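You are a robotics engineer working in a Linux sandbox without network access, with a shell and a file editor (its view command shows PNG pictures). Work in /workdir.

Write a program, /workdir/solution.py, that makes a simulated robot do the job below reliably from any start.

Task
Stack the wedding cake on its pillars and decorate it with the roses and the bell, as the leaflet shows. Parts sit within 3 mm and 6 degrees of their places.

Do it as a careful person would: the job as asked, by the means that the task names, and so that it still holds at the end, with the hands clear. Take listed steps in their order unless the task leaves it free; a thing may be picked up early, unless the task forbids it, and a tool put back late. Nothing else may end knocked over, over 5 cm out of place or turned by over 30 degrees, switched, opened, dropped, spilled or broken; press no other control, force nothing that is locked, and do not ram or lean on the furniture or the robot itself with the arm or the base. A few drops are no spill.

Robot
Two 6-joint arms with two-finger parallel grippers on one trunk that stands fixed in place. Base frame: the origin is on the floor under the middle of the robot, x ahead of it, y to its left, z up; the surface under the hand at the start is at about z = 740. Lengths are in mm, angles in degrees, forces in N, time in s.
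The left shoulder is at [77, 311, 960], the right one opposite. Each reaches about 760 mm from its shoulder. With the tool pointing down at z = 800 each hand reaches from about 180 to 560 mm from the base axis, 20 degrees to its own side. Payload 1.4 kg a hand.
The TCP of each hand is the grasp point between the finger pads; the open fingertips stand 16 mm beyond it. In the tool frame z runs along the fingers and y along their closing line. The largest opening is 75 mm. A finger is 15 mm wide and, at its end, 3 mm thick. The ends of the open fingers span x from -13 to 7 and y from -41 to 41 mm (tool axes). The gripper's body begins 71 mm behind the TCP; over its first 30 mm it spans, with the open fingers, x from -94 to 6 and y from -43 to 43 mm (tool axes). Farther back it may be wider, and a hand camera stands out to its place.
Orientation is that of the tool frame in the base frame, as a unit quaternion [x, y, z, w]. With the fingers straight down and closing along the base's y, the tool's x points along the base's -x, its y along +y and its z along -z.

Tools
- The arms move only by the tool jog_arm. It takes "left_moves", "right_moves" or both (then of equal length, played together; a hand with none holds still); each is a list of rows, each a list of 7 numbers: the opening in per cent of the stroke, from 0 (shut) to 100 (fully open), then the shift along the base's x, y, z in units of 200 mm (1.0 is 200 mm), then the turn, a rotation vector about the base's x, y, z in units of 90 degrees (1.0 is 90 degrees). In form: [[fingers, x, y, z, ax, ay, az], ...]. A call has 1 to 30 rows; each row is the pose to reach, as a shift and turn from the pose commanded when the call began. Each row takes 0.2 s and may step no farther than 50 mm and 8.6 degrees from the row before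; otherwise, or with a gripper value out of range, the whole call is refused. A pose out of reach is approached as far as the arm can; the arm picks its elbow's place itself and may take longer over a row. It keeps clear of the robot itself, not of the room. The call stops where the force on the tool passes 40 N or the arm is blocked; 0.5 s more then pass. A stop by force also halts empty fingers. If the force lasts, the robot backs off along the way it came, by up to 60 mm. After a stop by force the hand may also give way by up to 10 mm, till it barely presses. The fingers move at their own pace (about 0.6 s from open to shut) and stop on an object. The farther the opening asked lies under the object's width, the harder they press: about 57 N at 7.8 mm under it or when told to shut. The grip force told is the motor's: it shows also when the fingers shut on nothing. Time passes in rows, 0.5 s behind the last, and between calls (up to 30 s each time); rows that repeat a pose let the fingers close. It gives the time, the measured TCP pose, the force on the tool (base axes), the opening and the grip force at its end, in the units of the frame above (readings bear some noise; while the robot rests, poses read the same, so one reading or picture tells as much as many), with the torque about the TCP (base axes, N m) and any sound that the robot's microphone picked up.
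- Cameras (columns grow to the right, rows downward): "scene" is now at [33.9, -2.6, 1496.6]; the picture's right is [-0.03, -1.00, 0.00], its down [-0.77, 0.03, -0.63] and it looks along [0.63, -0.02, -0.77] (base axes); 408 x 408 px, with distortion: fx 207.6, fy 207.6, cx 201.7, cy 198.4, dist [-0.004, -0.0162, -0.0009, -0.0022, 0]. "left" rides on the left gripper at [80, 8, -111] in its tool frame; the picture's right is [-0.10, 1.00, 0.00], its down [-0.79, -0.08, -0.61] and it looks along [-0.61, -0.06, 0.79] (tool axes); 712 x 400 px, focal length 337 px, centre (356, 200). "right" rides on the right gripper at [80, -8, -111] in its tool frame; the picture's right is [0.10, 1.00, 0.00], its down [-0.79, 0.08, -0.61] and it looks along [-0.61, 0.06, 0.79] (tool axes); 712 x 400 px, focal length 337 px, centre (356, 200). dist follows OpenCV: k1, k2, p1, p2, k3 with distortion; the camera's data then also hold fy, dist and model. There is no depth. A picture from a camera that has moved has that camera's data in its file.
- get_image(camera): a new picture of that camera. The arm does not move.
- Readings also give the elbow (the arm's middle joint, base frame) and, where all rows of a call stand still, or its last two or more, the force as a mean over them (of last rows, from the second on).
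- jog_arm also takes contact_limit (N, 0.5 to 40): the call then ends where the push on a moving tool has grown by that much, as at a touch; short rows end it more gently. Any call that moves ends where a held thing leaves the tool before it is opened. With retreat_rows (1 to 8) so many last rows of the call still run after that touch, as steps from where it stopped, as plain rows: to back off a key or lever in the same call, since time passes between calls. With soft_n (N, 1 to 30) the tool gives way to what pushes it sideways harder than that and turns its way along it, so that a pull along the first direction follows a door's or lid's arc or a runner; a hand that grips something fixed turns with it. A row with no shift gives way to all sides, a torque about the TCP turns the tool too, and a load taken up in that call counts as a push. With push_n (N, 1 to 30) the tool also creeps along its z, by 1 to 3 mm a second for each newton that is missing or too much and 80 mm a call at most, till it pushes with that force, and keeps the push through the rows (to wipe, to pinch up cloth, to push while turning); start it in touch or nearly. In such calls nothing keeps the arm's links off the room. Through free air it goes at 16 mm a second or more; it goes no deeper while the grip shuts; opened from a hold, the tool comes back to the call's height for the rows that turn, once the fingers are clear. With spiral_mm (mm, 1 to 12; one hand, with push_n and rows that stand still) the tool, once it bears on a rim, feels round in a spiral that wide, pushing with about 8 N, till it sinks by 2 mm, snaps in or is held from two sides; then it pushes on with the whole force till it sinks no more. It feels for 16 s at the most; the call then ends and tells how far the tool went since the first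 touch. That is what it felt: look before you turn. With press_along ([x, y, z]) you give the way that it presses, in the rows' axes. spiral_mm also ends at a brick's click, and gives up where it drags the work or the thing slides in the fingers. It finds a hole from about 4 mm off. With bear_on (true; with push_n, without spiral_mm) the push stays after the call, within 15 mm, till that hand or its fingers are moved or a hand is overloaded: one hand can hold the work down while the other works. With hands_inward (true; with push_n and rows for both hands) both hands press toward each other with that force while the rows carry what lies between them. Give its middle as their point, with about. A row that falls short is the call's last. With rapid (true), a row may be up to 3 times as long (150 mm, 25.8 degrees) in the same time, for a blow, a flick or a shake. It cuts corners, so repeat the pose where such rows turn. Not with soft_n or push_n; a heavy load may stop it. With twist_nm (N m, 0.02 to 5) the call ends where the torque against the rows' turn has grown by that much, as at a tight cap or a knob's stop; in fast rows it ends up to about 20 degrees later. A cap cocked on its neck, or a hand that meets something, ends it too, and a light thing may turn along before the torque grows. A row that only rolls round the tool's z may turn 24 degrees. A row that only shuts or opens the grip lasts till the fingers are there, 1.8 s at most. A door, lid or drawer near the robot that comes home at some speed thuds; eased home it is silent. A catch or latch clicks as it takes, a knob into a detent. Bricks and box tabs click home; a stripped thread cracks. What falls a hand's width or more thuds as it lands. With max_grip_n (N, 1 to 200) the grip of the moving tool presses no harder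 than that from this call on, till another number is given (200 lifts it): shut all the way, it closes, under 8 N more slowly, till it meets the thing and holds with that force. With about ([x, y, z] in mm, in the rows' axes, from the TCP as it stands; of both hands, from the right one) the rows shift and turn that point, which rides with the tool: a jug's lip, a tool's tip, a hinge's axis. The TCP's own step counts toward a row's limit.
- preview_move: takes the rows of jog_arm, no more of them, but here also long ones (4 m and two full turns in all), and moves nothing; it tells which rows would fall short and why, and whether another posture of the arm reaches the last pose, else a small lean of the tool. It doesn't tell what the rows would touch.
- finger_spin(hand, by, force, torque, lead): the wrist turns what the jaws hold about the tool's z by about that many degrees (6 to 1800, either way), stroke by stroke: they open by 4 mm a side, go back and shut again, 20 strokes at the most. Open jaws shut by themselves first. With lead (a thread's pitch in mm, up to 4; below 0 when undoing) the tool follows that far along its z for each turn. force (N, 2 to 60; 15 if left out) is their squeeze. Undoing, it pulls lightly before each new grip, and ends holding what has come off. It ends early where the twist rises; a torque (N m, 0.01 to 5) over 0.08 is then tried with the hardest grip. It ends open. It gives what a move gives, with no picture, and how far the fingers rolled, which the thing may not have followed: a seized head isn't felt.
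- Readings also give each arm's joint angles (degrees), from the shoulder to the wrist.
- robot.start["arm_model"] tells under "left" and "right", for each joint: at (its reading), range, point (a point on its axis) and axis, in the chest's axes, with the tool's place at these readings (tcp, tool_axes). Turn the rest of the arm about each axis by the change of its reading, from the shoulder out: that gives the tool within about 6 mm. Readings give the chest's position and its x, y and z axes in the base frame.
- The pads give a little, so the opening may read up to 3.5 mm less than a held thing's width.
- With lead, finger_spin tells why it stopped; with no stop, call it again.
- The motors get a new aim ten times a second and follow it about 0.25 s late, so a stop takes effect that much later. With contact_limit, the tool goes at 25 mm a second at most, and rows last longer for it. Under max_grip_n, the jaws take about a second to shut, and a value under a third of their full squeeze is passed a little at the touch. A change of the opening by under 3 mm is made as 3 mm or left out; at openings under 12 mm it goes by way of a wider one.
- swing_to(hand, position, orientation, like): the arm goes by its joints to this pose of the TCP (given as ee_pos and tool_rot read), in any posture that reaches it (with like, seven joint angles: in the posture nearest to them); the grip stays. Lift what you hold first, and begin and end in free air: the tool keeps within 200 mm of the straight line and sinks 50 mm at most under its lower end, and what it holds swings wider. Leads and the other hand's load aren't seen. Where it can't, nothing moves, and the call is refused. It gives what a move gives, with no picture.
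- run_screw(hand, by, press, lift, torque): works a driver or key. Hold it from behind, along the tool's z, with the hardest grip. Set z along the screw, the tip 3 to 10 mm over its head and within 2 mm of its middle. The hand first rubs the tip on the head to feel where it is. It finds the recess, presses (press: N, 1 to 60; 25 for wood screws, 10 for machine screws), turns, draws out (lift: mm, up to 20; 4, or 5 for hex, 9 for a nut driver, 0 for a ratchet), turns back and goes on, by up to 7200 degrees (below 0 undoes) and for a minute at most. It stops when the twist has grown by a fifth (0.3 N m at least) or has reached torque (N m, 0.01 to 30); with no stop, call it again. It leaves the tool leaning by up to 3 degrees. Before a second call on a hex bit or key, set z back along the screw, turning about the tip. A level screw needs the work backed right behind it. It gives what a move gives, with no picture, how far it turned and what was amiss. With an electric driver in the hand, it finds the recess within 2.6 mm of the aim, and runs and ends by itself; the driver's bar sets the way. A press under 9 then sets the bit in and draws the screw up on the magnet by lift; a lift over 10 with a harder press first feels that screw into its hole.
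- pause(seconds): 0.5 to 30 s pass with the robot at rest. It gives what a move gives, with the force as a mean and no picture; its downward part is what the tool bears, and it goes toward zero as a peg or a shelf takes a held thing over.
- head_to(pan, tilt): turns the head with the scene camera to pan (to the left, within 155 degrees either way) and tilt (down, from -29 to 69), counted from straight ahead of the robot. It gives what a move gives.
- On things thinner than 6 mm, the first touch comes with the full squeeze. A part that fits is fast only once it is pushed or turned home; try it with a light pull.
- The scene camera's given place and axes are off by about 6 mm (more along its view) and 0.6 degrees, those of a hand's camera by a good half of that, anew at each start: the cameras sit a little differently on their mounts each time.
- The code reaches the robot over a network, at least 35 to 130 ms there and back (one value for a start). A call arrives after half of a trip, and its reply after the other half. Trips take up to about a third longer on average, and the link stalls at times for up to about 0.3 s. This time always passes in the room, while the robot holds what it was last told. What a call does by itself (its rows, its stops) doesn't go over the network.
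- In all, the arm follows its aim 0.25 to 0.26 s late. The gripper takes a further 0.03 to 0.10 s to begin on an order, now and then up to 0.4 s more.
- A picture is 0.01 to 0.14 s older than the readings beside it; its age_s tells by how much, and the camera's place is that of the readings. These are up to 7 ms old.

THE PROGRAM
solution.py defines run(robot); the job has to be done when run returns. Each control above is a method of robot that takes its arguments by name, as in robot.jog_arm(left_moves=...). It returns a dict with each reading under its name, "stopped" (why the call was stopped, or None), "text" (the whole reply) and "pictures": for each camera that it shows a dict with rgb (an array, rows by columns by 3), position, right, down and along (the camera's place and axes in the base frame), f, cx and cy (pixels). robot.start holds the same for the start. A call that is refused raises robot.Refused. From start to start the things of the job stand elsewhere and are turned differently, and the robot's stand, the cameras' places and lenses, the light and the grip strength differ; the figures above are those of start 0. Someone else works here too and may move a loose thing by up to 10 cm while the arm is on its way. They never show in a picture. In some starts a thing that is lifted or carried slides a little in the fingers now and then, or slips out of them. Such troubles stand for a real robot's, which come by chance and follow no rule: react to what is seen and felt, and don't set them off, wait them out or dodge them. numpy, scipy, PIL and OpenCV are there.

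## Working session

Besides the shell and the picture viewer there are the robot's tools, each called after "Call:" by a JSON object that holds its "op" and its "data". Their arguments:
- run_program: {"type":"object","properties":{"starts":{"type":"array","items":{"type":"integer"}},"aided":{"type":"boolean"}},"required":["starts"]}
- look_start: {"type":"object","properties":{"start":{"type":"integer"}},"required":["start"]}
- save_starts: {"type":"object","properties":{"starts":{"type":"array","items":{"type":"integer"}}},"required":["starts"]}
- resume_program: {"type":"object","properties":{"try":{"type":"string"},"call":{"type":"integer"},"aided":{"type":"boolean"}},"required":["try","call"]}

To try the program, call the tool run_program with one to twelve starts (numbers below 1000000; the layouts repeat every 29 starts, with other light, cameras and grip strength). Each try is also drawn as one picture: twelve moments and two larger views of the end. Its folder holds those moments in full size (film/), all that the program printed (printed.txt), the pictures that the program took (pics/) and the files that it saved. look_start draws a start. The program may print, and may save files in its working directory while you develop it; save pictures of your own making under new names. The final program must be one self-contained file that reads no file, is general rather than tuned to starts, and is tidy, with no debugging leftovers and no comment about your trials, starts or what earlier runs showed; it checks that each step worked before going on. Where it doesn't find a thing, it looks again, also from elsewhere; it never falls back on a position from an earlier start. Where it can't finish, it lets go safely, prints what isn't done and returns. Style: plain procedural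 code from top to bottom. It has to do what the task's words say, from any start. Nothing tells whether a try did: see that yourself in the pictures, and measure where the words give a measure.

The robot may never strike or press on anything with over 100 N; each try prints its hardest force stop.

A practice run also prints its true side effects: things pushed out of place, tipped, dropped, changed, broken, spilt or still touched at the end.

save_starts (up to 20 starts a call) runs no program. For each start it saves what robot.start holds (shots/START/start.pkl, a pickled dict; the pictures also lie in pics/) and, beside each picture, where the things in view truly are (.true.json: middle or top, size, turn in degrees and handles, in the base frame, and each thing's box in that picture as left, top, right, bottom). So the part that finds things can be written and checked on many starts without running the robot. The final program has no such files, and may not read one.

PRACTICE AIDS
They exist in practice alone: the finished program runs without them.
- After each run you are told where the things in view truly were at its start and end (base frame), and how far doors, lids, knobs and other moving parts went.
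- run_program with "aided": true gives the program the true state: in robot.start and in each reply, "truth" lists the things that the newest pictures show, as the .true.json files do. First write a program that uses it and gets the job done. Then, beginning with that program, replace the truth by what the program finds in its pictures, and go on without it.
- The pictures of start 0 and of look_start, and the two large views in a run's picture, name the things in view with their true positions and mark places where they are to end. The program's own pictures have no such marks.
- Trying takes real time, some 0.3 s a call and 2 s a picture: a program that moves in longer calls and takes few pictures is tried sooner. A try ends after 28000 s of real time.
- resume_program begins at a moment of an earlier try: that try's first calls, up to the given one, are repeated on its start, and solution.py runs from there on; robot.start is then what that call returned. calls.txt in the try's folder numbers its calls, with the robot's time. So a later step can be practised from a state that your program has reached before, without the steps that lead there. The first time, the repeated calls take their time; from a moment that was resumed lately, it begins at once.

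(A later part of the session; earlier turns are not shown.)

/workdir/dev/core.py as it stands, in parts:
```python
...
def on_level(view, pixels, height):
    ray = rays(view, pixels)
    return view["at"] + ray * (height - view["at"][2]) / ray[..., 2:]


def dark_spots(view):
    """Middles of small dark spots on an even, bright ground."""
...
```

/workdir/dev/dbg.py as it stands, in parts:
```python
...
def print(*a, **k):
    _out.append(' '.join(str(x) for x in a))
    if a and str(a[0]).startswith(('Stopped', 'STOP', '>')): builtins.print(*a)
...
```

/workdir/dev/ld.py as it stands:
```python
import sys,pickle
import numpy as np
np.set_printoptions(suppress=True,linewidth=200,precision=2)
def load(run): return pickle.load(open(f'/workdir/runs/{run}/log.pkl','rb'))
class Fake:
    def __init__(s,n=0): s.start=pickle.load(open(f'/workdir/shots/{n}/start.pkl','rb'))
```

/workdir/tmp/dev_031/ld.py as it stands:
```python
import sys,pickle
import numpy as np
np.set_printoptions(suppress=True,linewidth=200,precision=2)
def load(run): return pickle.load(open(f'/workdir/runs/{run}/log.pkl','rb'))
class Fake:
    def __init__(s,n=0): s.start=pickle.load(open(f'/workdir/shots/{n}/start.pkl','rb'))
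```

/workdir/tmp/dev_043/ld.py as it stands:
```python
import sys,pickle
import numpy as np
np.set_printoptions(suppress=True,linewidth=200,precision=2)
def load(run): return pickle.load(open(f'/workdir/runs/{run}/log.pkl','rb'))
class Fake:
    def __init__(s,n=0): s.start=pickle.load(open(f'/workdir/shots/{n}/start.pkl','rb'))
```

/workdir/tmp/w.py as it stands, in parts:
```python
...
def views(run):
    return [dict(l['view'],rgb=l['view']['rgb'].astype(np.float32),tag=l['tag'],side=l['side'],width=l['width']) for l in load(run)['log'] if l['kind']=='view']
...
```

View /workdir/tmp/m1.png

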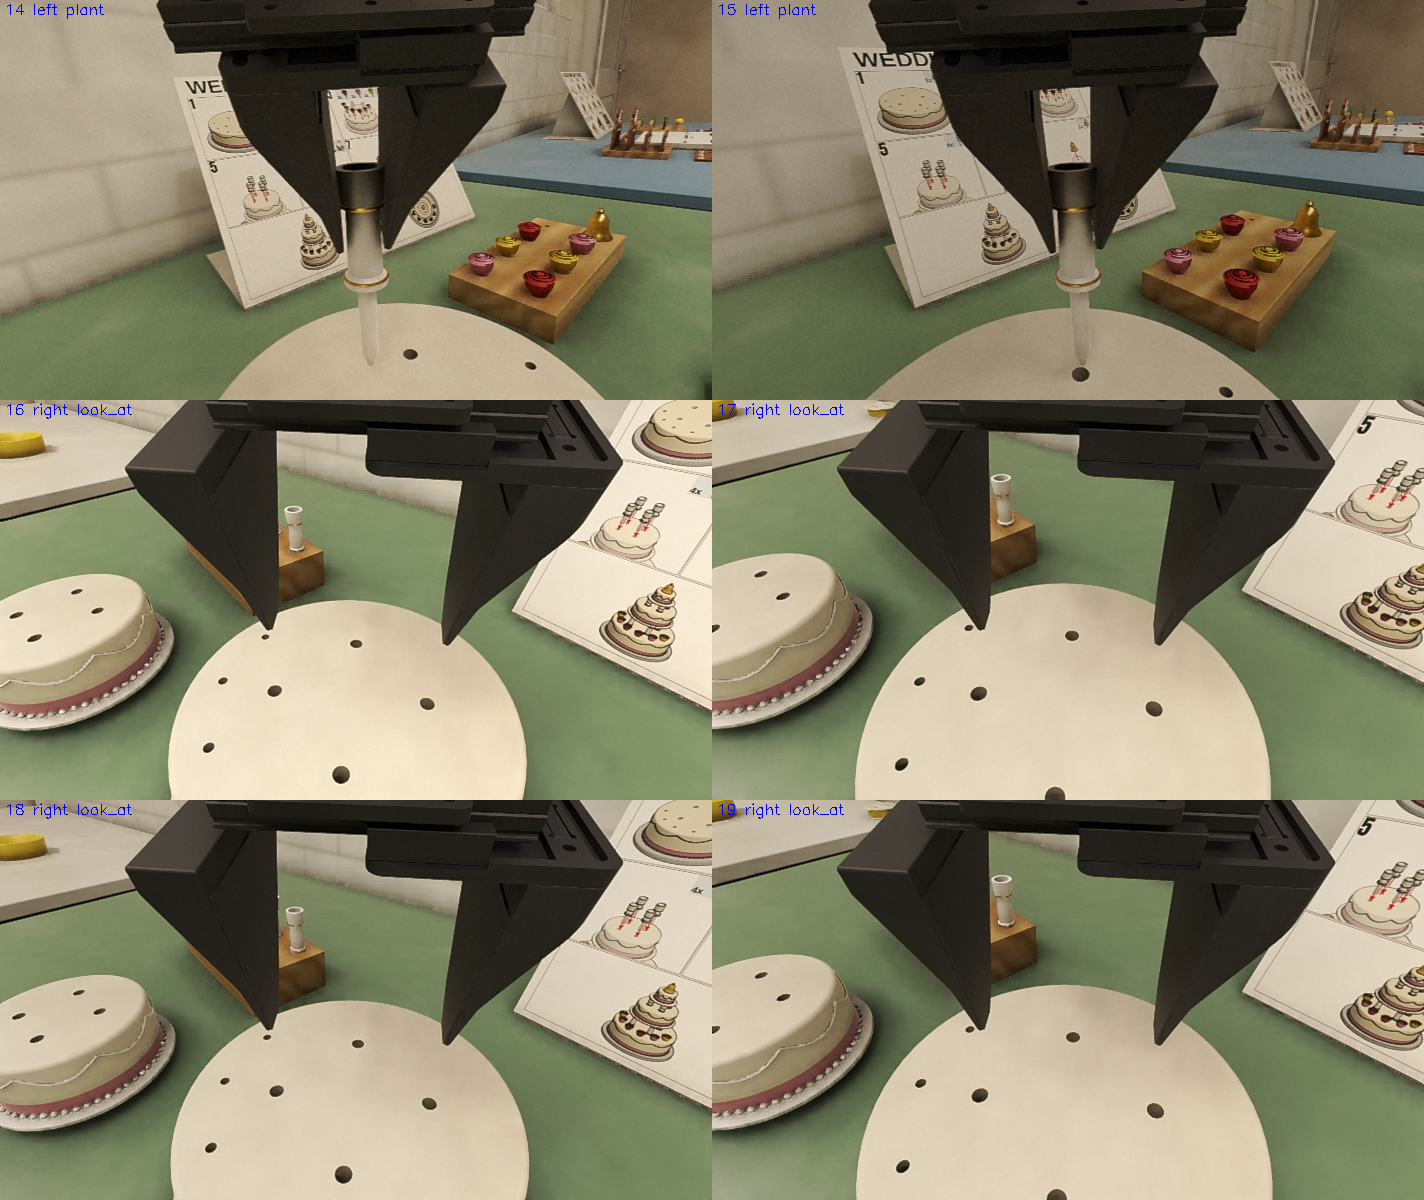

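View /workdir/tmp/m.png

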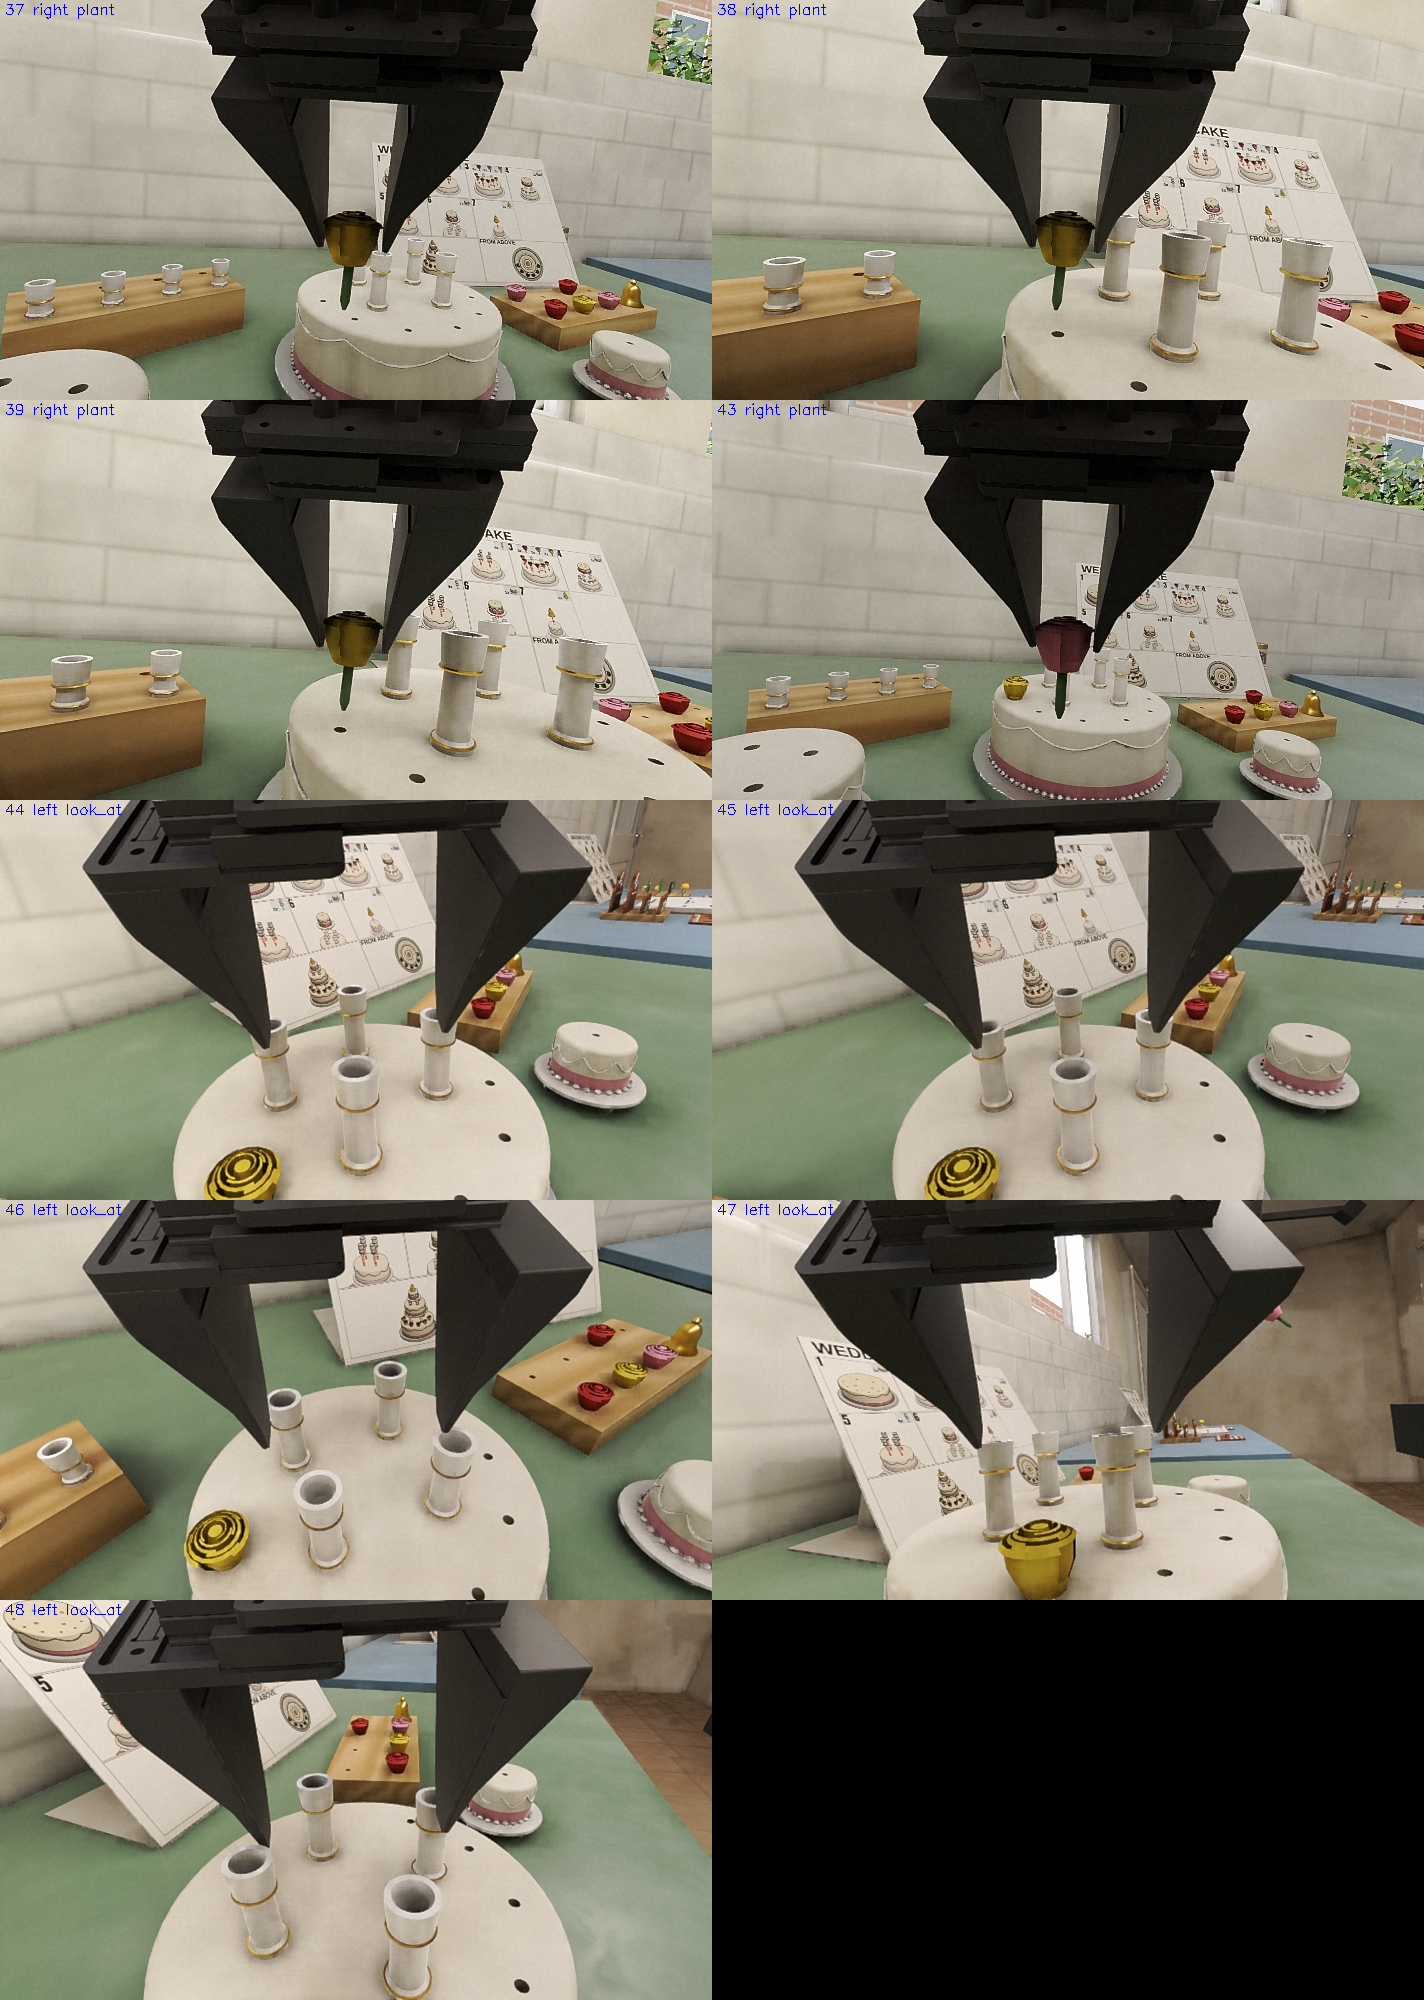

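```bash
cd /workdir; cat > tmp/a1.py <<'E'
exec(open('/workdir/tmp/w.py').read())
np.set_printoptions(suppress=True,precision=2,linewidth=200)
V=views('046_start17'); v=V[15]
sp=dark_spots(v); print(sp, on_level(v,sp,816.3))
grey=v['rgb'].mean(2)
ground = cv2.morphologyEx(cv2.GaussianBlur(grey, (0, 0), 1), cv2.MORPH_CLOSE, np.ones((33, 33)))
count, labels, boxes, _ = cv2.connectedComponentsWithStats((grey < 0.72 * ground).astype(np.uint8))
for i in range(1,count):
    x,y,w,h,a=boxes[i]
    if y<40 and a>10 and 180<x<400:
        print(boxes[i])
        window = np.s_[max(y - 5,0):y + h + 5, x - 5:x + w + 5]
        spot = (labels[window] == i).astype(np.uint8)
        ring = grey[window][cv2.dilate(spot, np.ones((9, 9))) > cv2.dilate(spot, np.ones((5, 5)))]
        print(ring.mean(), ring.std())
cv2.imwrite('tmp/m.png',cv2.resize(v['rgb'][0:80,300:390,::-1],None,fx=8,fy=8,interpolation=cv2.INTER_NEAREST))
E
python3 tmp/a1.py; for s in 11 13 18; do echo == $s; cat runs/046_start$s/dbg.txt | grep -v stock | cut -c1-170 | awk '/MARK roses/{p=1} p' | grep -v -e '^  stand' -e '^  took' -e '^  rest'; done
```

```text
[[540.38 250.48]
 [349.89 251.54]] [[1379.88 -298.59  816.3 ]
 [ 923.47 -551.65  816.3 ]]
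[191   2  14  11 117]
152.77313 1.8450392
[334  18  18  15 209]
145.12222 12.656326
== 11
MARK roses 346
find middle [0, 1, 2, 3] [321.3  183.02 806.56] -12.0
find middle [0, 1, 2, 3] [321.57 182.87 806.35] -12.1
find middle [0, 1, 2, 3] [316.67 183.18 809.59] -12.1
find middle [0, 1, 2, 3] [315.61 182.28 809.28] -12.2
cradle (np.float64(10.0), array([-94.,  86.]), np.float64(11.178373829459538), np.float64(10.0))
hover True [array([-2.76,  2.44, -2.33]), array([2.2 , 1.26, 0.42])] [array([318.81, 185.32, 804.02]), array([317.81, 183.54, 809.7 ])]
  bear [-2.3  0.3 -1.4] [-0.3  0.1 -0.4] gap 8.0 lag [1, 3]
  bear [0.9 0.3 0.3] [ 0.7 -0.2  0. ] gap 9.0 lag [3, 3]
  bear [0.9 1.2 0.4] [0.5 0.1 0.4] gap 1.1 lag [4, 1]
  bear [-0.1  0.3  0.6] [ 0.1  0.1 -0.1] gap -0.5 lag [14, 31]
  bear [0.3 0.4 0.8] [ 0.1  0.1 -0.5] gap -0.5 lag [17, 47]
  bear [2.3 1.1 1. ] [ 0.  -0.3 -0.9] gap -1.0 lag [17, 46]
  bear [-0.2 -0.2  0.8] [ 0.9 -0.   0.6] gap -0.9 lag [17, 41]
  bear [-0.8 -1.6  2.4] [0.2 0.1 0.5] gap -1.4 lag [28, 22]
  rings 0.093 [ 0.   -0.35 -1.96  0.41]
  rings 0.104 [-1.11  2.98 -2.59  0.1 ]
  bear [-0.7 -0.9 -2.9] [-1.3  0.   0.6] gap 0.1 lag [30, 25]
  bear [0.9 0.9 1.9] [ 0.9 -0.1  0.2] gap -0.7 lag [27, 23]
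  bear [ 0.4  0.2 -0.7] [-0.  -0.1  0.2] gap -0.4 lag [28, 23]
  bear [ 0.2 -0.3  0.3] [-0.8  0.1 -0.1] gap -0.4 lag [28, 22]
  bear [ 0.1 -0.6  2.2] [ 0.1  0.1 -0.2] gap -0.4 lag [27, 22]
  bear [ 0.4 -0.8  1.7] [ 0.2  0.  -0.1] gap -0.8 lag [16, 17]
  bear [ 0.4  0.3 -1.8] [-1.3 -0.  -0.4] gap 1.1 lag [1, 2]
  bear [-0.7  0.7 -3.4] [-1.3  0.2 -0.5] gap 12.0 lag [4, 1]
  bear [ 0.2  0.4 -3.3] [ 0.1  0.3 -1.1] gap 12.8 lag [5, 6]
MARK middle 382
plan short pillar 1 room 5.4 hold 22 pitch 45 [-10, -42]
  held 0.44 [14.46 -0.01 15.23] [-41.62  -0.78 -39.37] (0.97, array([-0.56, -3.69])) holes [0, 1, 2] [494.75 -82.78 920.56] 17.6
  held 0.45 [14.26  0.03 16.19] [-42.59  -0.73 -38.33] (0.88, array([-0.56, -3.19])) holes [1] [494.46 -82.98 920.56] 17.6
  start [-0.93 -0.7   0.96] touch [ -0.4    1.03 -12.05]
  check 0.23 [ 0.27 -0.18  0.  ] False
plan short pillar 0 room 5.2 hold 22 pitch 39 [-16, -38]
  held 0.43 [12.7   0.61 17.74] [-36.89   0.64 -43.84] (0.92, array([ 0.31, -2.44])) holes [0, 2, 3] [495.93 -39.91 920.49] 17.6
  held 0.44 [12.55  0.69 18.31] [-37.59   1.09 -43.23] (0.91, array([ 1.69, -2.44])) holes [0, 2] [496.7  -39.15 920.3 ] 17.6
  start [-0.05  0.39 -1.23] touch [ -1.04  -1.02 -14.5 ]
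  check 0.28 [-0.09  0.09  0.  ] False
plan short pillar 2 room 5.2 hold 22 pitch 39 [-9, -44]
  held 0.41 [12.13  0.22 16.22] [-37.42  -0.56 -43.39] (0.95, array([-1.19, -3.56])) holes [2, 3] [452.81 -80.99 921.16] 17.6
  held 0.41 [11.7   0.06 17.48] [-37.75  -0.72 -43.1 ] (0.9, array([-0.44, -2.06])) holes [2] [452.69 -81.4  921.17] 17.6
  start [ 1.16  1.14 -1.97] touch [ -0.54  -0.14 -13.72]
  check 0.28 [ 1.01 -0.4   0.  ] False
plan short pillar 3 room 4.7 hold 22 pitch 33 [-3, -41]
  held 0.46 [11.05 -0.17 16.38] [-32.89   0.74 -46.92] (0.95, array([-0.69, -2.44])) holes [3] [453.56 -38.22 921.14] 17.6
  held 0.47 [10.64 -0.28 17.16] [-32.41   0.85 -47.25] (0.82, array([-0.19, -1.31])) holes [3] [453.44 -38.69 921.15] 17.6
  start [-1.17  0.14  0.58] touch [  0.89   0.35 -12.95]
  check 0.48 [0.96 0.47 0.  ] False
MARK shorts 476
find top [0] [ 301.48 -283.88  796.  ] 0.0
find top [0] [ 301.2  -283.5   795.99] 0.0
top up 50 54.6 0.48 [ 1.73  4.13 -2.73] -3.6 [0.97 0.14]
  rings 0.078 [ 1.44  1.29 -3.08 -1.08]
  top 0.48 [0.47 0.62 0.06] 0.6 rel [ 32.75 -84.7   36.58] 54.6
  rings 0.063 [ 1.28 -0.51  0.    0.13]
  top 0.47 [ 0.01 -0.19  0.46] 0.4 rel [-0.57  0.41 20.3 ] 54.6
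  left [0.19 0.65 0.96] [-1.55 -0.78 -3.15] 49
  rings 0.089 [-1.12 -0.69  1.58 -0.41]
  top 0.47 [ 0.1  -2.01  0.79] -2.5 rel [ 3.05 -0.42  2.63] 54.6
hole [0] [-3.11 -1.26 73.84]
MARK top 502
plan bell 0 room 8.0 hold 19 pitch 33 [-21, 30]
  held 0.40 [ 5.28 -0.49 31.57] [-30.9    0.01 -48.25] (0.87, array([0.56, 1.19])) holes [0] [474.98 -63.   993.56] 21.8
  held 0.41 [ 5.53 -0.31 31.73] [-30.73   0.79 -48.36] (0.89, array([-2.44,  0.44])) holes [0] [474.07 -63.06 993.52] 21.8
  start [ 0.41 -0.37 -0.32] touch [  0.36   0.28 -15.16]
  check 0.61 [ 0.94 -0.13  0.  ] False
== 13
MARK roses 276
find middle [0, 1, 2, 3] [328.91 231.49 806.68] -2.8
find middle [0, 1, 2, 3] [328.63 231.03 806.31] -2.8
find middle [0, 1, 2, 3] [326.31 230.76 808.61] -3.0
find middle [0, 1, 2, 3] [326.06 230.86 808.83] -3.0
cradle (np.float64(9.5), array([-86.,  90.]), np.float64(1.2078726013711503), np.float64(10.0))
hover True [array([-2.32,  2.28, -1.62]), array([ 1.02, -0.08,  0.49])] [array([326.31, 233.31, 804.69]), array([327.08, 230.79, 809.31])]
  bear [-2.3 -0.2 -1.1] [-0.1  0.3 -0.5] gap 8.4 lag [2, 3]
  bear [-0.7  0.1  0.9] [ 0.3 -0.1  0.1] gap 8.6 lag [3, 4]
  bear [1.2 1.1 1.3] [ 0.5 -0.1 -0.2] gap 1.3 lag [4, 2]
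  bear [0.3 0.  1.3] [ 0.3 -0.   0.2] gap -0.6 lag [14, 30]
  bear [1.1 0.2 1.8] [-0.2 -0.2  0.3] gap -1.2 lag [17, 46]
  bear [3.6 1.9 3.2] [-0.9 -0.6  0. ] gap -1.4 lag [18, 43]
  bear [-0.3 -1.4  0.1] [ 2.   0.  -0.4] gap -1.0 lag [16, 42]
  bear [ 0.1 -0.2  1.1] [-0.7 -0.2 -0. ] gap -1.0 lag [27, 22]
  rings 0.120 [ 0.58 -0.71 -2.27  0.64]
  rings 0.069 [-0.81  3.4  -2.87  0.15]
  bear [-0.5 -0.5 -0. ] [-0.5  0.1  0.1] gap 0.7 lag [28, 26]
  bear [ 0.7 -0.  -0.5] [-0.2 -0.2  0.2] gap 0.7 lag [27, 24]
  bear [-0.1  0.5 -0. ] [ 0.6 -0.1  0.1] gap 0.6 lag [27, 24]
  bear [ 0.2 -0.2  0.1] [-0.   0.2  0.4] gap 0.4 lag [27, 24]
  bear [ 0.5 -0.2  2.9] [0.2 0.1 0.4] gap 0.1 lag [25, 23]
  bear [ 0.6 -0.3  2.2] [0.1 0.1 0.5] gap 0.1 lag [17, 18]
  bear [ 0.6 -0.3  0.7] [0.7 0.1 0.3] gap 1.1 lag [6, 4]
  bear [-2.1 -0.2 -4.4] [0.1 0.9 0.4] gap 11.4 lag [3, 4]
  bear [-1.  -0.  -3.4] [0.2 0.4 0.4] gap 13.5 lag [5, 5]
MARK middle 312
plan short pillar 1 room 4.4 hold 22 pitch 39 [-13, -39]
  held 0.45 [11.93  0.52 17.55] [-37.05   0.85 -43.7 ] (0.92, array([-2.19, -2.56])) holes [0, 1, 2, 3] [495.04 -52.78 920.33] 17.4
  held 0.47 [10.88  0.33 19.34] [-36.09   0.22 -44.51] (0.85, array([-0.81, -0.81])) holes [0, 1, 2] [494.94 -53.11 920.16] 17.4
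  start [-0.15 -1.02  1.49] touch [  0.05   0.15 -13.06]
  check 0.30 [0.05 0.04 0.  ] False
plan short pillar 0 room 4.2 hold 22 pitch 36 [-7, -35]
  held 0.50 [10.7   0.16 18.3 ] [-32.83   0.37 -46.96] (0.65, array([-1.69, -4.56])) holes [0, 2, 3] [496.44 -10.4  920.41] 17.1
  held 0.50 [10.34  0.09 18.81] [-32.51   1.17 -47.17] (0.77, array([ 1.06, -2.69])) holes [0, 2, 3] [495.87 -10.41 919.88] 17.1
  start [-0.11  0.47  0.02] touch [  1.59  -0.28 -12.01]
  check 0.37 [ 0.49 -0.41  0.  ] False
plan short pillar 2 room 4.2 hold 22 pitch 36 [-1, -42]
  held 0.49 [11.71 -0.29 17.07] [-34.8    1.15 -45.51] (0.91, array([-1.31, -2.69])) holes [2, 3] [452.72 -52.2  920.97] 17.4
  held 0.51 [11.24 -0.06 18.01] [-34.95   2.08 -45.36] (0.91, array([ 1.94, -1.69])) holes [2, 3] [452.09 -51.55 920.85] 17.4
  start [-0.76 -0.68  1.41] touch [-0.48  0.27 -9.89]
  check 0.29 [ 0.57 -0.1   0.  ] False
plan short pillar 3 room 3.9 hold 22 pitch 30 [6, -38]
  held 0.57 [10.71 -0.15 18.59] [-29.89  -0.48 -48.88] (0.92, array([-0.56, -2.56])) holes [3] [454.18  -9.25 920.89] 17.7
  held 0.55 [ 9.91 -0.16 19.91] [-28.87  -0.68 -49.49] (0.66, array([-0.81, -2.69])) holes [3] [453.62  -9.11 920.87] 17.7
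  start [-0.3  -0.04 -2.14] touch [  0.15   0.07 -13.08]
  check 0.46 [ 0.35 -0.14  0.  ] False
MARK shorts 406
find top [0] [ 387.28 -271.24  796.  ] 0.0
find top [0] [ 387.18 -271.48  796.  ] 0.0
top up 20 56.4 0.57 [ 3.03  2.28 -2.45] 3.0 [0.92 0.17]
  rings 0.053 [ 1.77 -1.21 -1.2  -0.4 ]
  top 0.48 [-0.23 -0.22  1.06] -0.5 rel [-24.73 -85.55  34.74] 56.4
  rings 0.063 [-0.8   0.19  0.    0.1 ]
  top 0.49 [-0.19  0.22  0.7 ] 0.1 rel [ 0.11  0.01 19.7 ] 56.4
  left [ 0.33 -0.04  2.15] [-1.4  -1.68 -3.2 ] 15
  rings 0.064 [0.   0.34 1.26 0.3 ]
  top 0.51 [ 0.72  0.13 -0.57] -0.3 rel [2.38 1.59 1.99] 56.4
hole [0] [-3.25 -1.88 73.81]
MARK top 431
plan bell 0 room 8.0 hold 19 pitch 36 [-13, 33]
  held 0.41 [ 9.61 -0.56 25.51] [-34.16  -0.53 -46.  ] (0.88, array([ 1.56, -1.19])) holes [0] [473.3  -34.13 994.77] 23.4
  held 0.40 [ 9.84 -0.89 25.49] [-34.4   -0.71 -45.82] (0.91, array([ 0.69, -0.44])) holes [0] [473.27 -34.05 994.77] 23.4
  start [ 0.24 -0.85 -1.5 ] touch [  0.05  -0.18 -15.31]
  check 0.54 [1.27 1.19 0.  ] False
== 18
MARK roses 278
find middle [0, 1, 2, 3] [339.97 214.8  806.  ] 33.3
find middle [0, 1, 2, 3] [339.93 214.58 805.52] 33.3
find middle [0, 1, 2, 3] [339.84 213.4  805.29] 33.4
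find middle [0, 1, 2, 3] [339.81 212.9  804.57] 33.4
cradle (np.float64(6.0), array([-78.,  70.]), np.float64(-34.64044204278233), np.float64(10.0))
hover True [array([-1.88,  1.11, -1.23]), array([0.21, 0.13, 1.5 ])] [array([338.05, 215.69, 804.29]), array([340.02, 213.03, 806.07])]
  bear [-2.  -0.6 -1.8] [-0.3  0.3  0.1] gap 8.8 lag [1, 3]
  bear [ 0.1 -0.   1.8] [ 0.4 -0.1 -0. ] gap 8.4 lag [3, 3]
  bear [0.9 0.7 1.9] [ 0.6 -0.   0. ] gap 2.1 lag [4, 4]
  bear [-0.   1.   2.2] [0.1 0.3 0.5] gap 0.0 lag [16, 31]
  bear [2.9 1.  2.7] [-0.1 -0.4  0.1] gap -0.5 lag [17, 49]
  bear [4.4 1.7 2.6] [ 0.5 -0.8 -0.4] gap -0.7 lag [17, 49]
  bear [ 0.4 -0.6  2. ] [ 0.7 -0.1 -0.1] gap -0.9 lag [16, 43]
  bear [-0.2 -1.1  0.4] [-0.8 -0.   0.1] gap -0.6 lag [25, 35]
  rings 0.116 [-0.23 -0.08 -2.93 -0.26]
  rings 0.091 [ 0.15  2.78 -0.18 -0.1 ]
  bear [-0.3 -1.3 -0.9] [ 0.6 -0.8  0.3] gap 0.3 lag [22, 38]
  bear [-0.3  0.5 -0.6] [-0.7  0.7  0.6] gap -0.2 lag [23, 36]
  bear [0.9 0.9 0.5] [0.1 0.1 0.1] gap 0.4 lag [23, 36]
  bear [ 0.5  0.6 -0.2] [0.1 0.1 0.1] gap 0.3 lag [24, 36]
  bear [0.5 0.2 2. ] [ 0.2 -0.1  0.1] gap -0.0 lag [23, 35]
  bear [-0.2  0.5  1.1] [0.  0.1 0.3] gap 0.0 lag [20, 22]
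  bear [-1.1  0.4 -0.8] [0.1 0.1 0.1] gap 1.1 lag [3, 2]
  bear [-2.   0.2 -2.5] [-0.1  0.6 -0.5] gap 11.4 lag [1, 2]
  bear [-2.6  0.6 -1.9] [-0.1  0.8 -0.1] gap 12.4 lag [4, 3]
MARK middle 314
plan short pillar 1 room 1.1 hold 22 pitch 42 [-19, -48]
  held 0.52 [13.51 -0.03 14.48] [-40.22  -0.68 -40.81] (0.96, array([-0.44, -3.56])) holes [0, 1, 2] [415.24 -87.19 921.51] 17.6
  held 0.50 [13.04  0.2  15.59] [-39.88   0.09 -41.14] (0.71, array([-1.56, -6.56])) holes [1] [413.75 -86.   921.42] 17.6
  start [ 0.73 -0.72  0.73] touch [  1.17  -0.73 -12.73]
  check 0.29 [ 0.31 -0.31  0.  ] False
plan short pillar 2 room 1.4 hold 22 pitch 45 [-15, -51]
  held 0.49 [14.4  -0.36 13.01] [-42.13  -0.88 -38.82] (0.95, array([-1.19, -2.44])) holes [0, 2, 3] [373.2  -85.86 922.23] 17.3
  held 0.51 [14.03 -0.45 13.83] [-42.04  -1.   -38.92] (0.96, array([-1.56, -0.44])) holes [0, 2] [372.19 -86.28 921.33] 17.3
  start [ 0.26 -0.23 -1.37] touch [  0.05  -0.46 -14.57]
  check 0.37 [ 0.46 -0.95  0.  ] False
plan short pillar 0 room 1.4 hold 22 pitch 45 [-10, -44]
  held 0.54 [15.89  0.15 11.73] [-42.79  -1.35 -38.08] (0.94, array([-1.19, -3.44])) holes [0, 3] [416.39 -44.81 921.47] 17.2
  held 0.53 [15.69  0.03 12.47] [-42.86  -1.46 -38.01] (0.94, array([-2.19, -0.69])) holes [0] [415.13 -43.87 921.37] 17.2
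  start [-1.95 -0.95 -0.98] touch [  0.52  -1.11 -11.66]
  check 0.26 [-0.31 -1.01  0.  ] False
plan short pillar 3 room 1.4 hold 22 pitch 45 [-5, -48]
  held 0.54 [16.98 -0.13 12.45] [-42.92  -1.08 -37.95] (0.94, array([-0.06, -3.44])) holes [3] [374.86 -44.92 921.55] 17.0
  held 0.54 [16.51 -0.21 13.66] [-42.56  -1.08 -38.36] (0.84, array([-0.44, -1.19])) holes [3] [373.53 -43.39 921.43] 17.0
  start [ 0.94 -0.44  0.61] touch [  1.09  -0.83 -14.22]
  check 0.34 [ 1.45 -1.59  0.  ] False
MARK shorts 408
find top [0] [ 338.38 -283.81  796.  ] 0.0
find top [0] [ 337.46 -283.25  795.99] 0.0
top up 40 55.5 0.55 [ 0.79  2.66 -1.17] -15.8 [0.95 0.18]
  rings 0.076 [ 0.    0.48 -1.44 -0.67]
  top 0.47 [ 0.55 -0.77  0.79] -1.8 rel [ 35.92 -84.55  33.66] 55.5
  rings 0.079 [0.61 0.32 0.   0.59]
  top 0.45 [0.26 0.06 0.58] 0.9 rel [ 0.83 -1.55 20.66] 55.5
  left [-0.12 -0.04 -0.43] [-1.56 -1.18 -2.38] 54
  rings 0.071 [-0.4   1.02  0.24  0.46]
  top 0.47 [ 0.01 -0.28  0.07] -0.1 rel [2.08 0.37 2.66] 55.4
hole [0] [-0.89 -2.65 73.85]
MARK top 433
plan bell 0 room 8.0 hold 19 pitch 33 [-20, 35]
  held 0.35 [ 7.06 -1.82 27.23] [-30.99   0.48 -48.19] (0.47, array([5.31, 8.31])) holes [0] [394.02 -65.46 994.12] 22.4
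  held 0.35 [ 7.36  0.29 27.33] [-31.06   0.02 -48.15] (0.78, array([-1.19, -7.06])) holes [0] [393.86 -65.79 994.1 ] 22.4
  start [1.12 0.49 1.44] touch [ 0.73  0.61 -2.17]
  held 0.33 [ 7.81  0.69 26.27] [-31.07  -0.08 -48.14] (0.8, array([-2.06, -8.31])) holes [0] [393.76 -66.31 994.09] 22.2
  start [ 0.23 -0.32  0.24] touch [  0.99   0.69 -13.98]
  check 0.62 [2.67 1.05 0.  ] False[ WARN:0@0.427] global loadsave.cpp:1063 imwrite_ Unsupported depth image for selected encoder is fallbacked to CV_8U.
```

```bash
cd /workdir; ls runs | tr '\n' ' '; echo; grep -c '^head' runs/04[46]*/dbg.txt runs/044*/printed.txt; grep -il -e 'moved' -e 'slip' runs/*/printed.txt runs/*/calls.txt | head; cat runs/046_start11/printed.txt; head -5 runs/046_start11/calls.txt | cut -c1-200; grep -n 'head\|few\|bad' runs/0[0-3]*/printed.txt | cut -c1-200 | head -40
```

```text
002_start1 003_start0 004_start1 004_start2 004_start29 004_start3 004_start30 004_start4 004_start5 004_start6 004_start7 004_start8 005_start0 005_start29 006_start0 007_start0 008_start0 009_start0 010_start0 011_start0 012_start0 013_start0 014_start0 015_start0 016_start0 017_start0 018_start0 019_start0 020_start0 021_start0 022_start0 023_start0 024_start0 025_start0 026_start0 027_start0 028_start0 029_start0 030_start0 031_start0 031_start1 031_start2 031_start3 032_start0 033_start0 034_start0 035_start0 036_start0 037_start0 038_start2 039_start2 040_start2 041_start2 042_start2 043_start2 044_start1 044_start10 044_start3 044_start9 045_start3 046_start10 046_start11 046_start13 046_start17 046_start18 046_start9 
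runs/046_start10/dbg.txt:1
runs/046_start11/dbg.txt:3
runs/046_start13/dbg.txt:1
runs/046_start17/dbg.txt:1
runs/046_start18/dbg.txt:1
runs/046_start9/dbg.txt:1
runs/044_start1/printed.txt:1
runs/044_start10/printed.txt:2
runs/044_start3/printed.txt:1
runs/044_start9/printed.txt:1
1 1.2 s head_to
2 3.6 s jog_arm
3 5.8 s jog_arm
4 5.8 s get_image
5 7.1 s jog_arm
runs/003_start0/printed.txt:1:['stopped', 'text', 'time_s', 'left_ee_pos', 'left_tool_rot', 'left_force', 'left_moment', 'left_width', 'left_grasp_force', 'left_joint angles', 'left_elbow', 'right_ee_
runs/003_start0/printed.txt:24:head pan, tilt: [-1.9, 50.7]
runs/012_start0/printed.txt:22:head pan, tilt: [-1.9, 50.7]
runs/031_start2/printed.txt:1:bad 221.94621197266355
runs/031_start2/printed.txt:2:bad 154.9462037766005
```

```bash
cd /workdir; head -8 runs/046_start11/dbg.txt; grep -A3 '^head' runs/044_start10/printed.txt | head; for s in 11 13 18 9 10; do echo == $s; grep -e '^plan' -e 'start \[' -e 'survey' -e 'route' runs/046_start$s/dbg.txt | cut -c1-100 | awk '/^plan/{printf "\n%s", $0; next} {printf " |%s", substr($0, index($0,"touch")+5)}'; echo; done
```

```text
TEXT 2 
head {'bottom': array([465.22, -55.58]), 'middle': array([304.01, 187.09]), 'top': array([ 296.45, -281.07])}
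bad 101.92998813680578
head {'bottom': array([465.22, -55.58]), 'middle': array([303.79, 187.06]), 'top': array([ 296.45, -281.07])}
bad 130.45061507391242
head {'bottom': array([465.22, -55.58]), 'middle': array([304.01, 187.09]), 'top': array([ 296.67, -281.11])}
cal [(0, 9), (0, 7), (0, 9), (0, 10), (0, 9), (1, 10), (1, 7), (1, 9), (1, 10), (1, 9)] 23.241167992666295 [473.87 -62.58  -1.11] 
 [-0.26 -0.27 -0.21 -0.86  2.02 -2.02 -0.    0.07 -0.    0.5   0.51  0.4   0.12  0.02 -0.02 -0.01] [  82.07   -7.78 -104.34] 
head {'bottom': array([454.15, -38.11]), 'middle': array([331.63, 213.71]), 'top': array([ 378.32, -248.17])}
bad 307.39565361744116
head {'bottom': array([454.15, -38.11]), 'middle': array([331.63, 213.71]), 'top': array([ 378.32, -248.4 ])}
cal [(0, 9), (0, 6), (0, 9), (0, 7), (0, 9), (1, 9), (1, 5), (1, 9), (1, 9), (1, 9)] 54.985306527809705 [453.02 -29.95   2.42] 
 [-0.97  0.01  0.07  2.26 -2.83  1.17 -0.    0.07  0.    0.44  0.47  0.4   0.11 -0.35 -0.09  0.12] [  80.33   -8.82 -117.85] 
 [ 0.05 -0.5   0.4   2.81  2.57  0.35  0.    0.06  0.    0.42  0.61  0.4   0.11 -0.    0.25  0.13] [  81.11    7.82 -111.  ]
== 11

plan tall pillar 1 room 7.4 hold 29 pitch 39 [-55, -42] | [  1.63   0.28 -11.56]
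plan tall pillar 0 room 7.4 hold 37 pitch 33 [-50, -36] | [  0.42  -0.43 -11.52]
plan tall pillar 2 room 7.4 hold 37 pitch 33 [-44, -46] | [  0.89   0.23 -12.58]
plan tall pillar 3 room 8.0 hold 41 pitch 24 [-2, -41] | [  0.28  -0.35 -12.94]
plan yellow rose 4 room 2.7 hold 17 pitch 21 [-5, 38] | [ 5.32 -0.47  0.37] | [  1.18   0.65 -11.45]
plan pink rose 5 room 2.6 hold 17 pitch 30 [2, -20] | [2.55 2.5  0.96] | [  0.54   1.26 -13.16]
plan red rose 6 room 3.0 hold 17 pitch 12 [-11, 38] | [ -1.37   0.69 -13.29]
plan red rose 7 room 3.3 hold 17 pitch 6 [0, 9] | [  0.67   0.64 -14.28]
plan pink rose 8 room 3.1 hold 17 pitch 9 [-15, 38] | [ -1.14   0.26 -13.42]
plan yellow rose 9 room 3.3 hold 17 pitch 6 [-8, 22] | [  0.72  -0.2  -13.14]
plan short pillar 1 room 5.4 hold 22 pitch 45 [-10, -42] | [ -0.4    1.03 -12.05]
plan short pillar 0 room 5.2 hold 22 pitch 39 [-16, -38] | [ -1.04  -1.02 -14.5 ]
plan short pillar 2 room 5.2 hold 22 pitch 39 [-9, -44] | [ -0.54  -0.14 -13.72]
plan short pillar 3 room 4.7 hold 22 pitch 33 [-3, -41] | [  0.89   0.35 -12.95]
plan bell 0 room 8.0 hold 19 pitch 33 [-21, 30] | [  0.36   0.28 -15.16]
== 13

plan tall pillar 1 room 7.6 hold 41 pitch 36 [-35, -40] | [  1.     1.03 -13.38]
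plan tall pillar 0 room 7.6 hold 41 pitch 30 [-30, -34] | [ -0.18  -0.03 -12.95]
plan tall pillar 2 room 7.6 hold 41 pitch 27 [-24, -44] | [  0.17  -0.44 -12.4 ]
plan tall pillar 3 room 8.0 hold 41 pitch 18 [6, -38] | [ -0.02   0.39 -12.46]
plan yellow rose 4 room 2.8 hold 17 pitch 24 [2, 41] | [ -1.67  -0.18 -15.34]
plan pink rose 5 room 2.4 hold 17 pitch 30 [9, -18] | [ -1.06   0.12 -13.31]
plan red rose 6 room 2.6 hold 17 pitch 6 [-5, 29] | [ -0.97   0.06 -13.95]
plan red rose 7 room 2.5 hold 17 pitch 6 [10, 0] | [ -1.45   1.   -15.12]
plan pink rose 8 room 2.5 hold 17 pitch 6 [-6, 42] | [ -1.12   0.24 -14.29]
plan yellow rose 9 room 2.5 hold 17 pitch 6 [2, 25] | [ -0.08  -0.37 -13.7 ]
plan short pillar 1 room 4.4 hold 22 pitch 39 [-13, -39] | [  0.05   0.15 -13.06]
plan short pillar 0 room 4.2 hold 22 pitch 36 [-7, -35] | [  1.59  -0.28 -12.01]
plan short pillar 2 room 4.2 hold 22 pitch 36 [-1, -42] | [-0.48  0.27 -9.89]
plan short pillar 3 room 3.9 hold 22 pitch 30 [6, -38] | [  0.15   0.07 -13.08]
plan bell 0 room 8.0 hold 19 pitch 36 [-13, 33] | [  0.05  -0.18 -15.31]
== 18

plan tall pillar 1 room 0.3 hold 23 pitch 48 [-4, -48] | [ -0.14  -0.73 -13.1 ]
plan tall pillar 2 room 3.9 hold 31 pitch 39 [-12, -53] | [ -0.4   -1.05 -14.32]
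plan tall pillar 0 room 6.1 hold 33 pitch 36 [-20, -42] | [ -0.12  -0.54 -13.55]
plan tall pillar 3 room 8.0 hold 41 pitch 30 [-3, -48] | [ -0.59  -0.48 -12.79]
plan yellow rose 4 room 3.9 hold 17 pitch 6 [-3, 44] | [ -1.22  -0.21 -13.43]
plan pink rose 5 room 2.6 hold 17 pitch 6 [4, 154] | [ -0.1    0.99 -13.44]
plan red rose 6 room 3.9 hold 17 pitch 6 [-10, 33] | [ -2.14   0.46 -14.1 ]
plan red rose 7 room 3.7 hold 17 pitch 6 [2, 4] | [ -1.26   0.02 -13.1 ]
plan pink rose 8 room 3.4 hold 17 pitch 6 [-13, 44] | [ -0.89   0.02 -14.27]
plan yellow rose 9 room 3.9 hold 17 pitch 6 [-6, 26] | [ -1.91   0.05 -13.97]
plan short pillar 1 room 1.1 hold 22 pitch 42 [-19, -48] | [  1.17  -0.73 -12.73]
plan short pillar 2 room 1.4 hold 22 pitch 45 [-15, -51] | [  0.05  -0.46 -14.57]
plan short pillar 0 room 1.4 hold 22 pitch 45 [-10, -44] | [  0.52  -1.11 -11.66]
plan short pillar 3 room 1.4 hold 22 pitch 45 [-5, -48] | [  1.09  -0.83 -14.22]
plan bell 0 room 8.0 hold 19 pitch 33 [-20, 35] | [ 0.73  0.61 -2.17] | [  0.99   0.69 -13.98]
== 9

plan tall pillar 1 room 8.0 hold 41 pitch 27 [-15, -47] | [ -0.19  -0.13 -14.66]
plan tall pillar 0 room 8.0 hold 41 pitch 21 [-10, -41] | [ -0.    -0.1  -14.22]
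plan tall pillar 2 room 8.0 hold 41 pitch 18 [-4, -51] | [ -0.25  -0.15 -12.76]
plan tall pillar 3 room 8.0 hold 41 pitch 12 [2, -45] | [ -0.37   0.36 -14.2 ]
plan yellow rose 4 room 2.5 hold 17 pitch 48 [-27, -28]
== 10

plan tall pillar 1 room 8.0 hold 41 pitch 33 [-12, -40] | [  0.68  -0.24 -13.71]
plan tall pillar 0 room 8.0 hold 41 pitch 27 [-8, -35] | [-1.3  -0.23 -1.41] | [ -0.66   0.03 -11.96]
plan tall pillar 2 room 8.0 hold 41 pitch 24 [-3, -45] | [  1.38  -0.18 -14.05]
plan tall pillar 3 room 8.0 hold 41 pitch 15 [2, -40] | [ -0.83  -0.08 -14.51]
plan yellow rose 4 room 2.1 hold 17 pitch 48 [-14, -17] | [0.77 2.26 0.38] | [  0.56   0.46 -12.37]
plan pink rose 5 room 2.4 hold 17 pitch 51 [-32, -16] |ey {'bottom': array([454.15, -37.86]), 'middle': array([331.87, 213.98]), 'top': array([ 378.32, |ey {'bottom': array([454.15, -37.86]), 'middle': array([332.11, 213.79]), 'top': array([ 378.32, |ey {'bottom': array([454.15, -37.86]), 'middle': array([331.87, 213.98]), 'top': array([ 378.32, |ey {'bottom': array([453.78, -38.01]), 'middle': array([331.98, 213.82]), 'top': array([ 378.32, |ey {'bottom': array([454.15, -37.86]), 'middle': array([331.98, 213.82]), 'top': array([ 378.32, |ey {'bottom': array([454.15, -37.86]), 'middle': array([331.63, 213.94]), 'top': array([ 378.32, |ey {'bottom': array([454.15, -37.86]), 'middle': array([331.63, 213.94]), 'top': array([ 378.32,
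```

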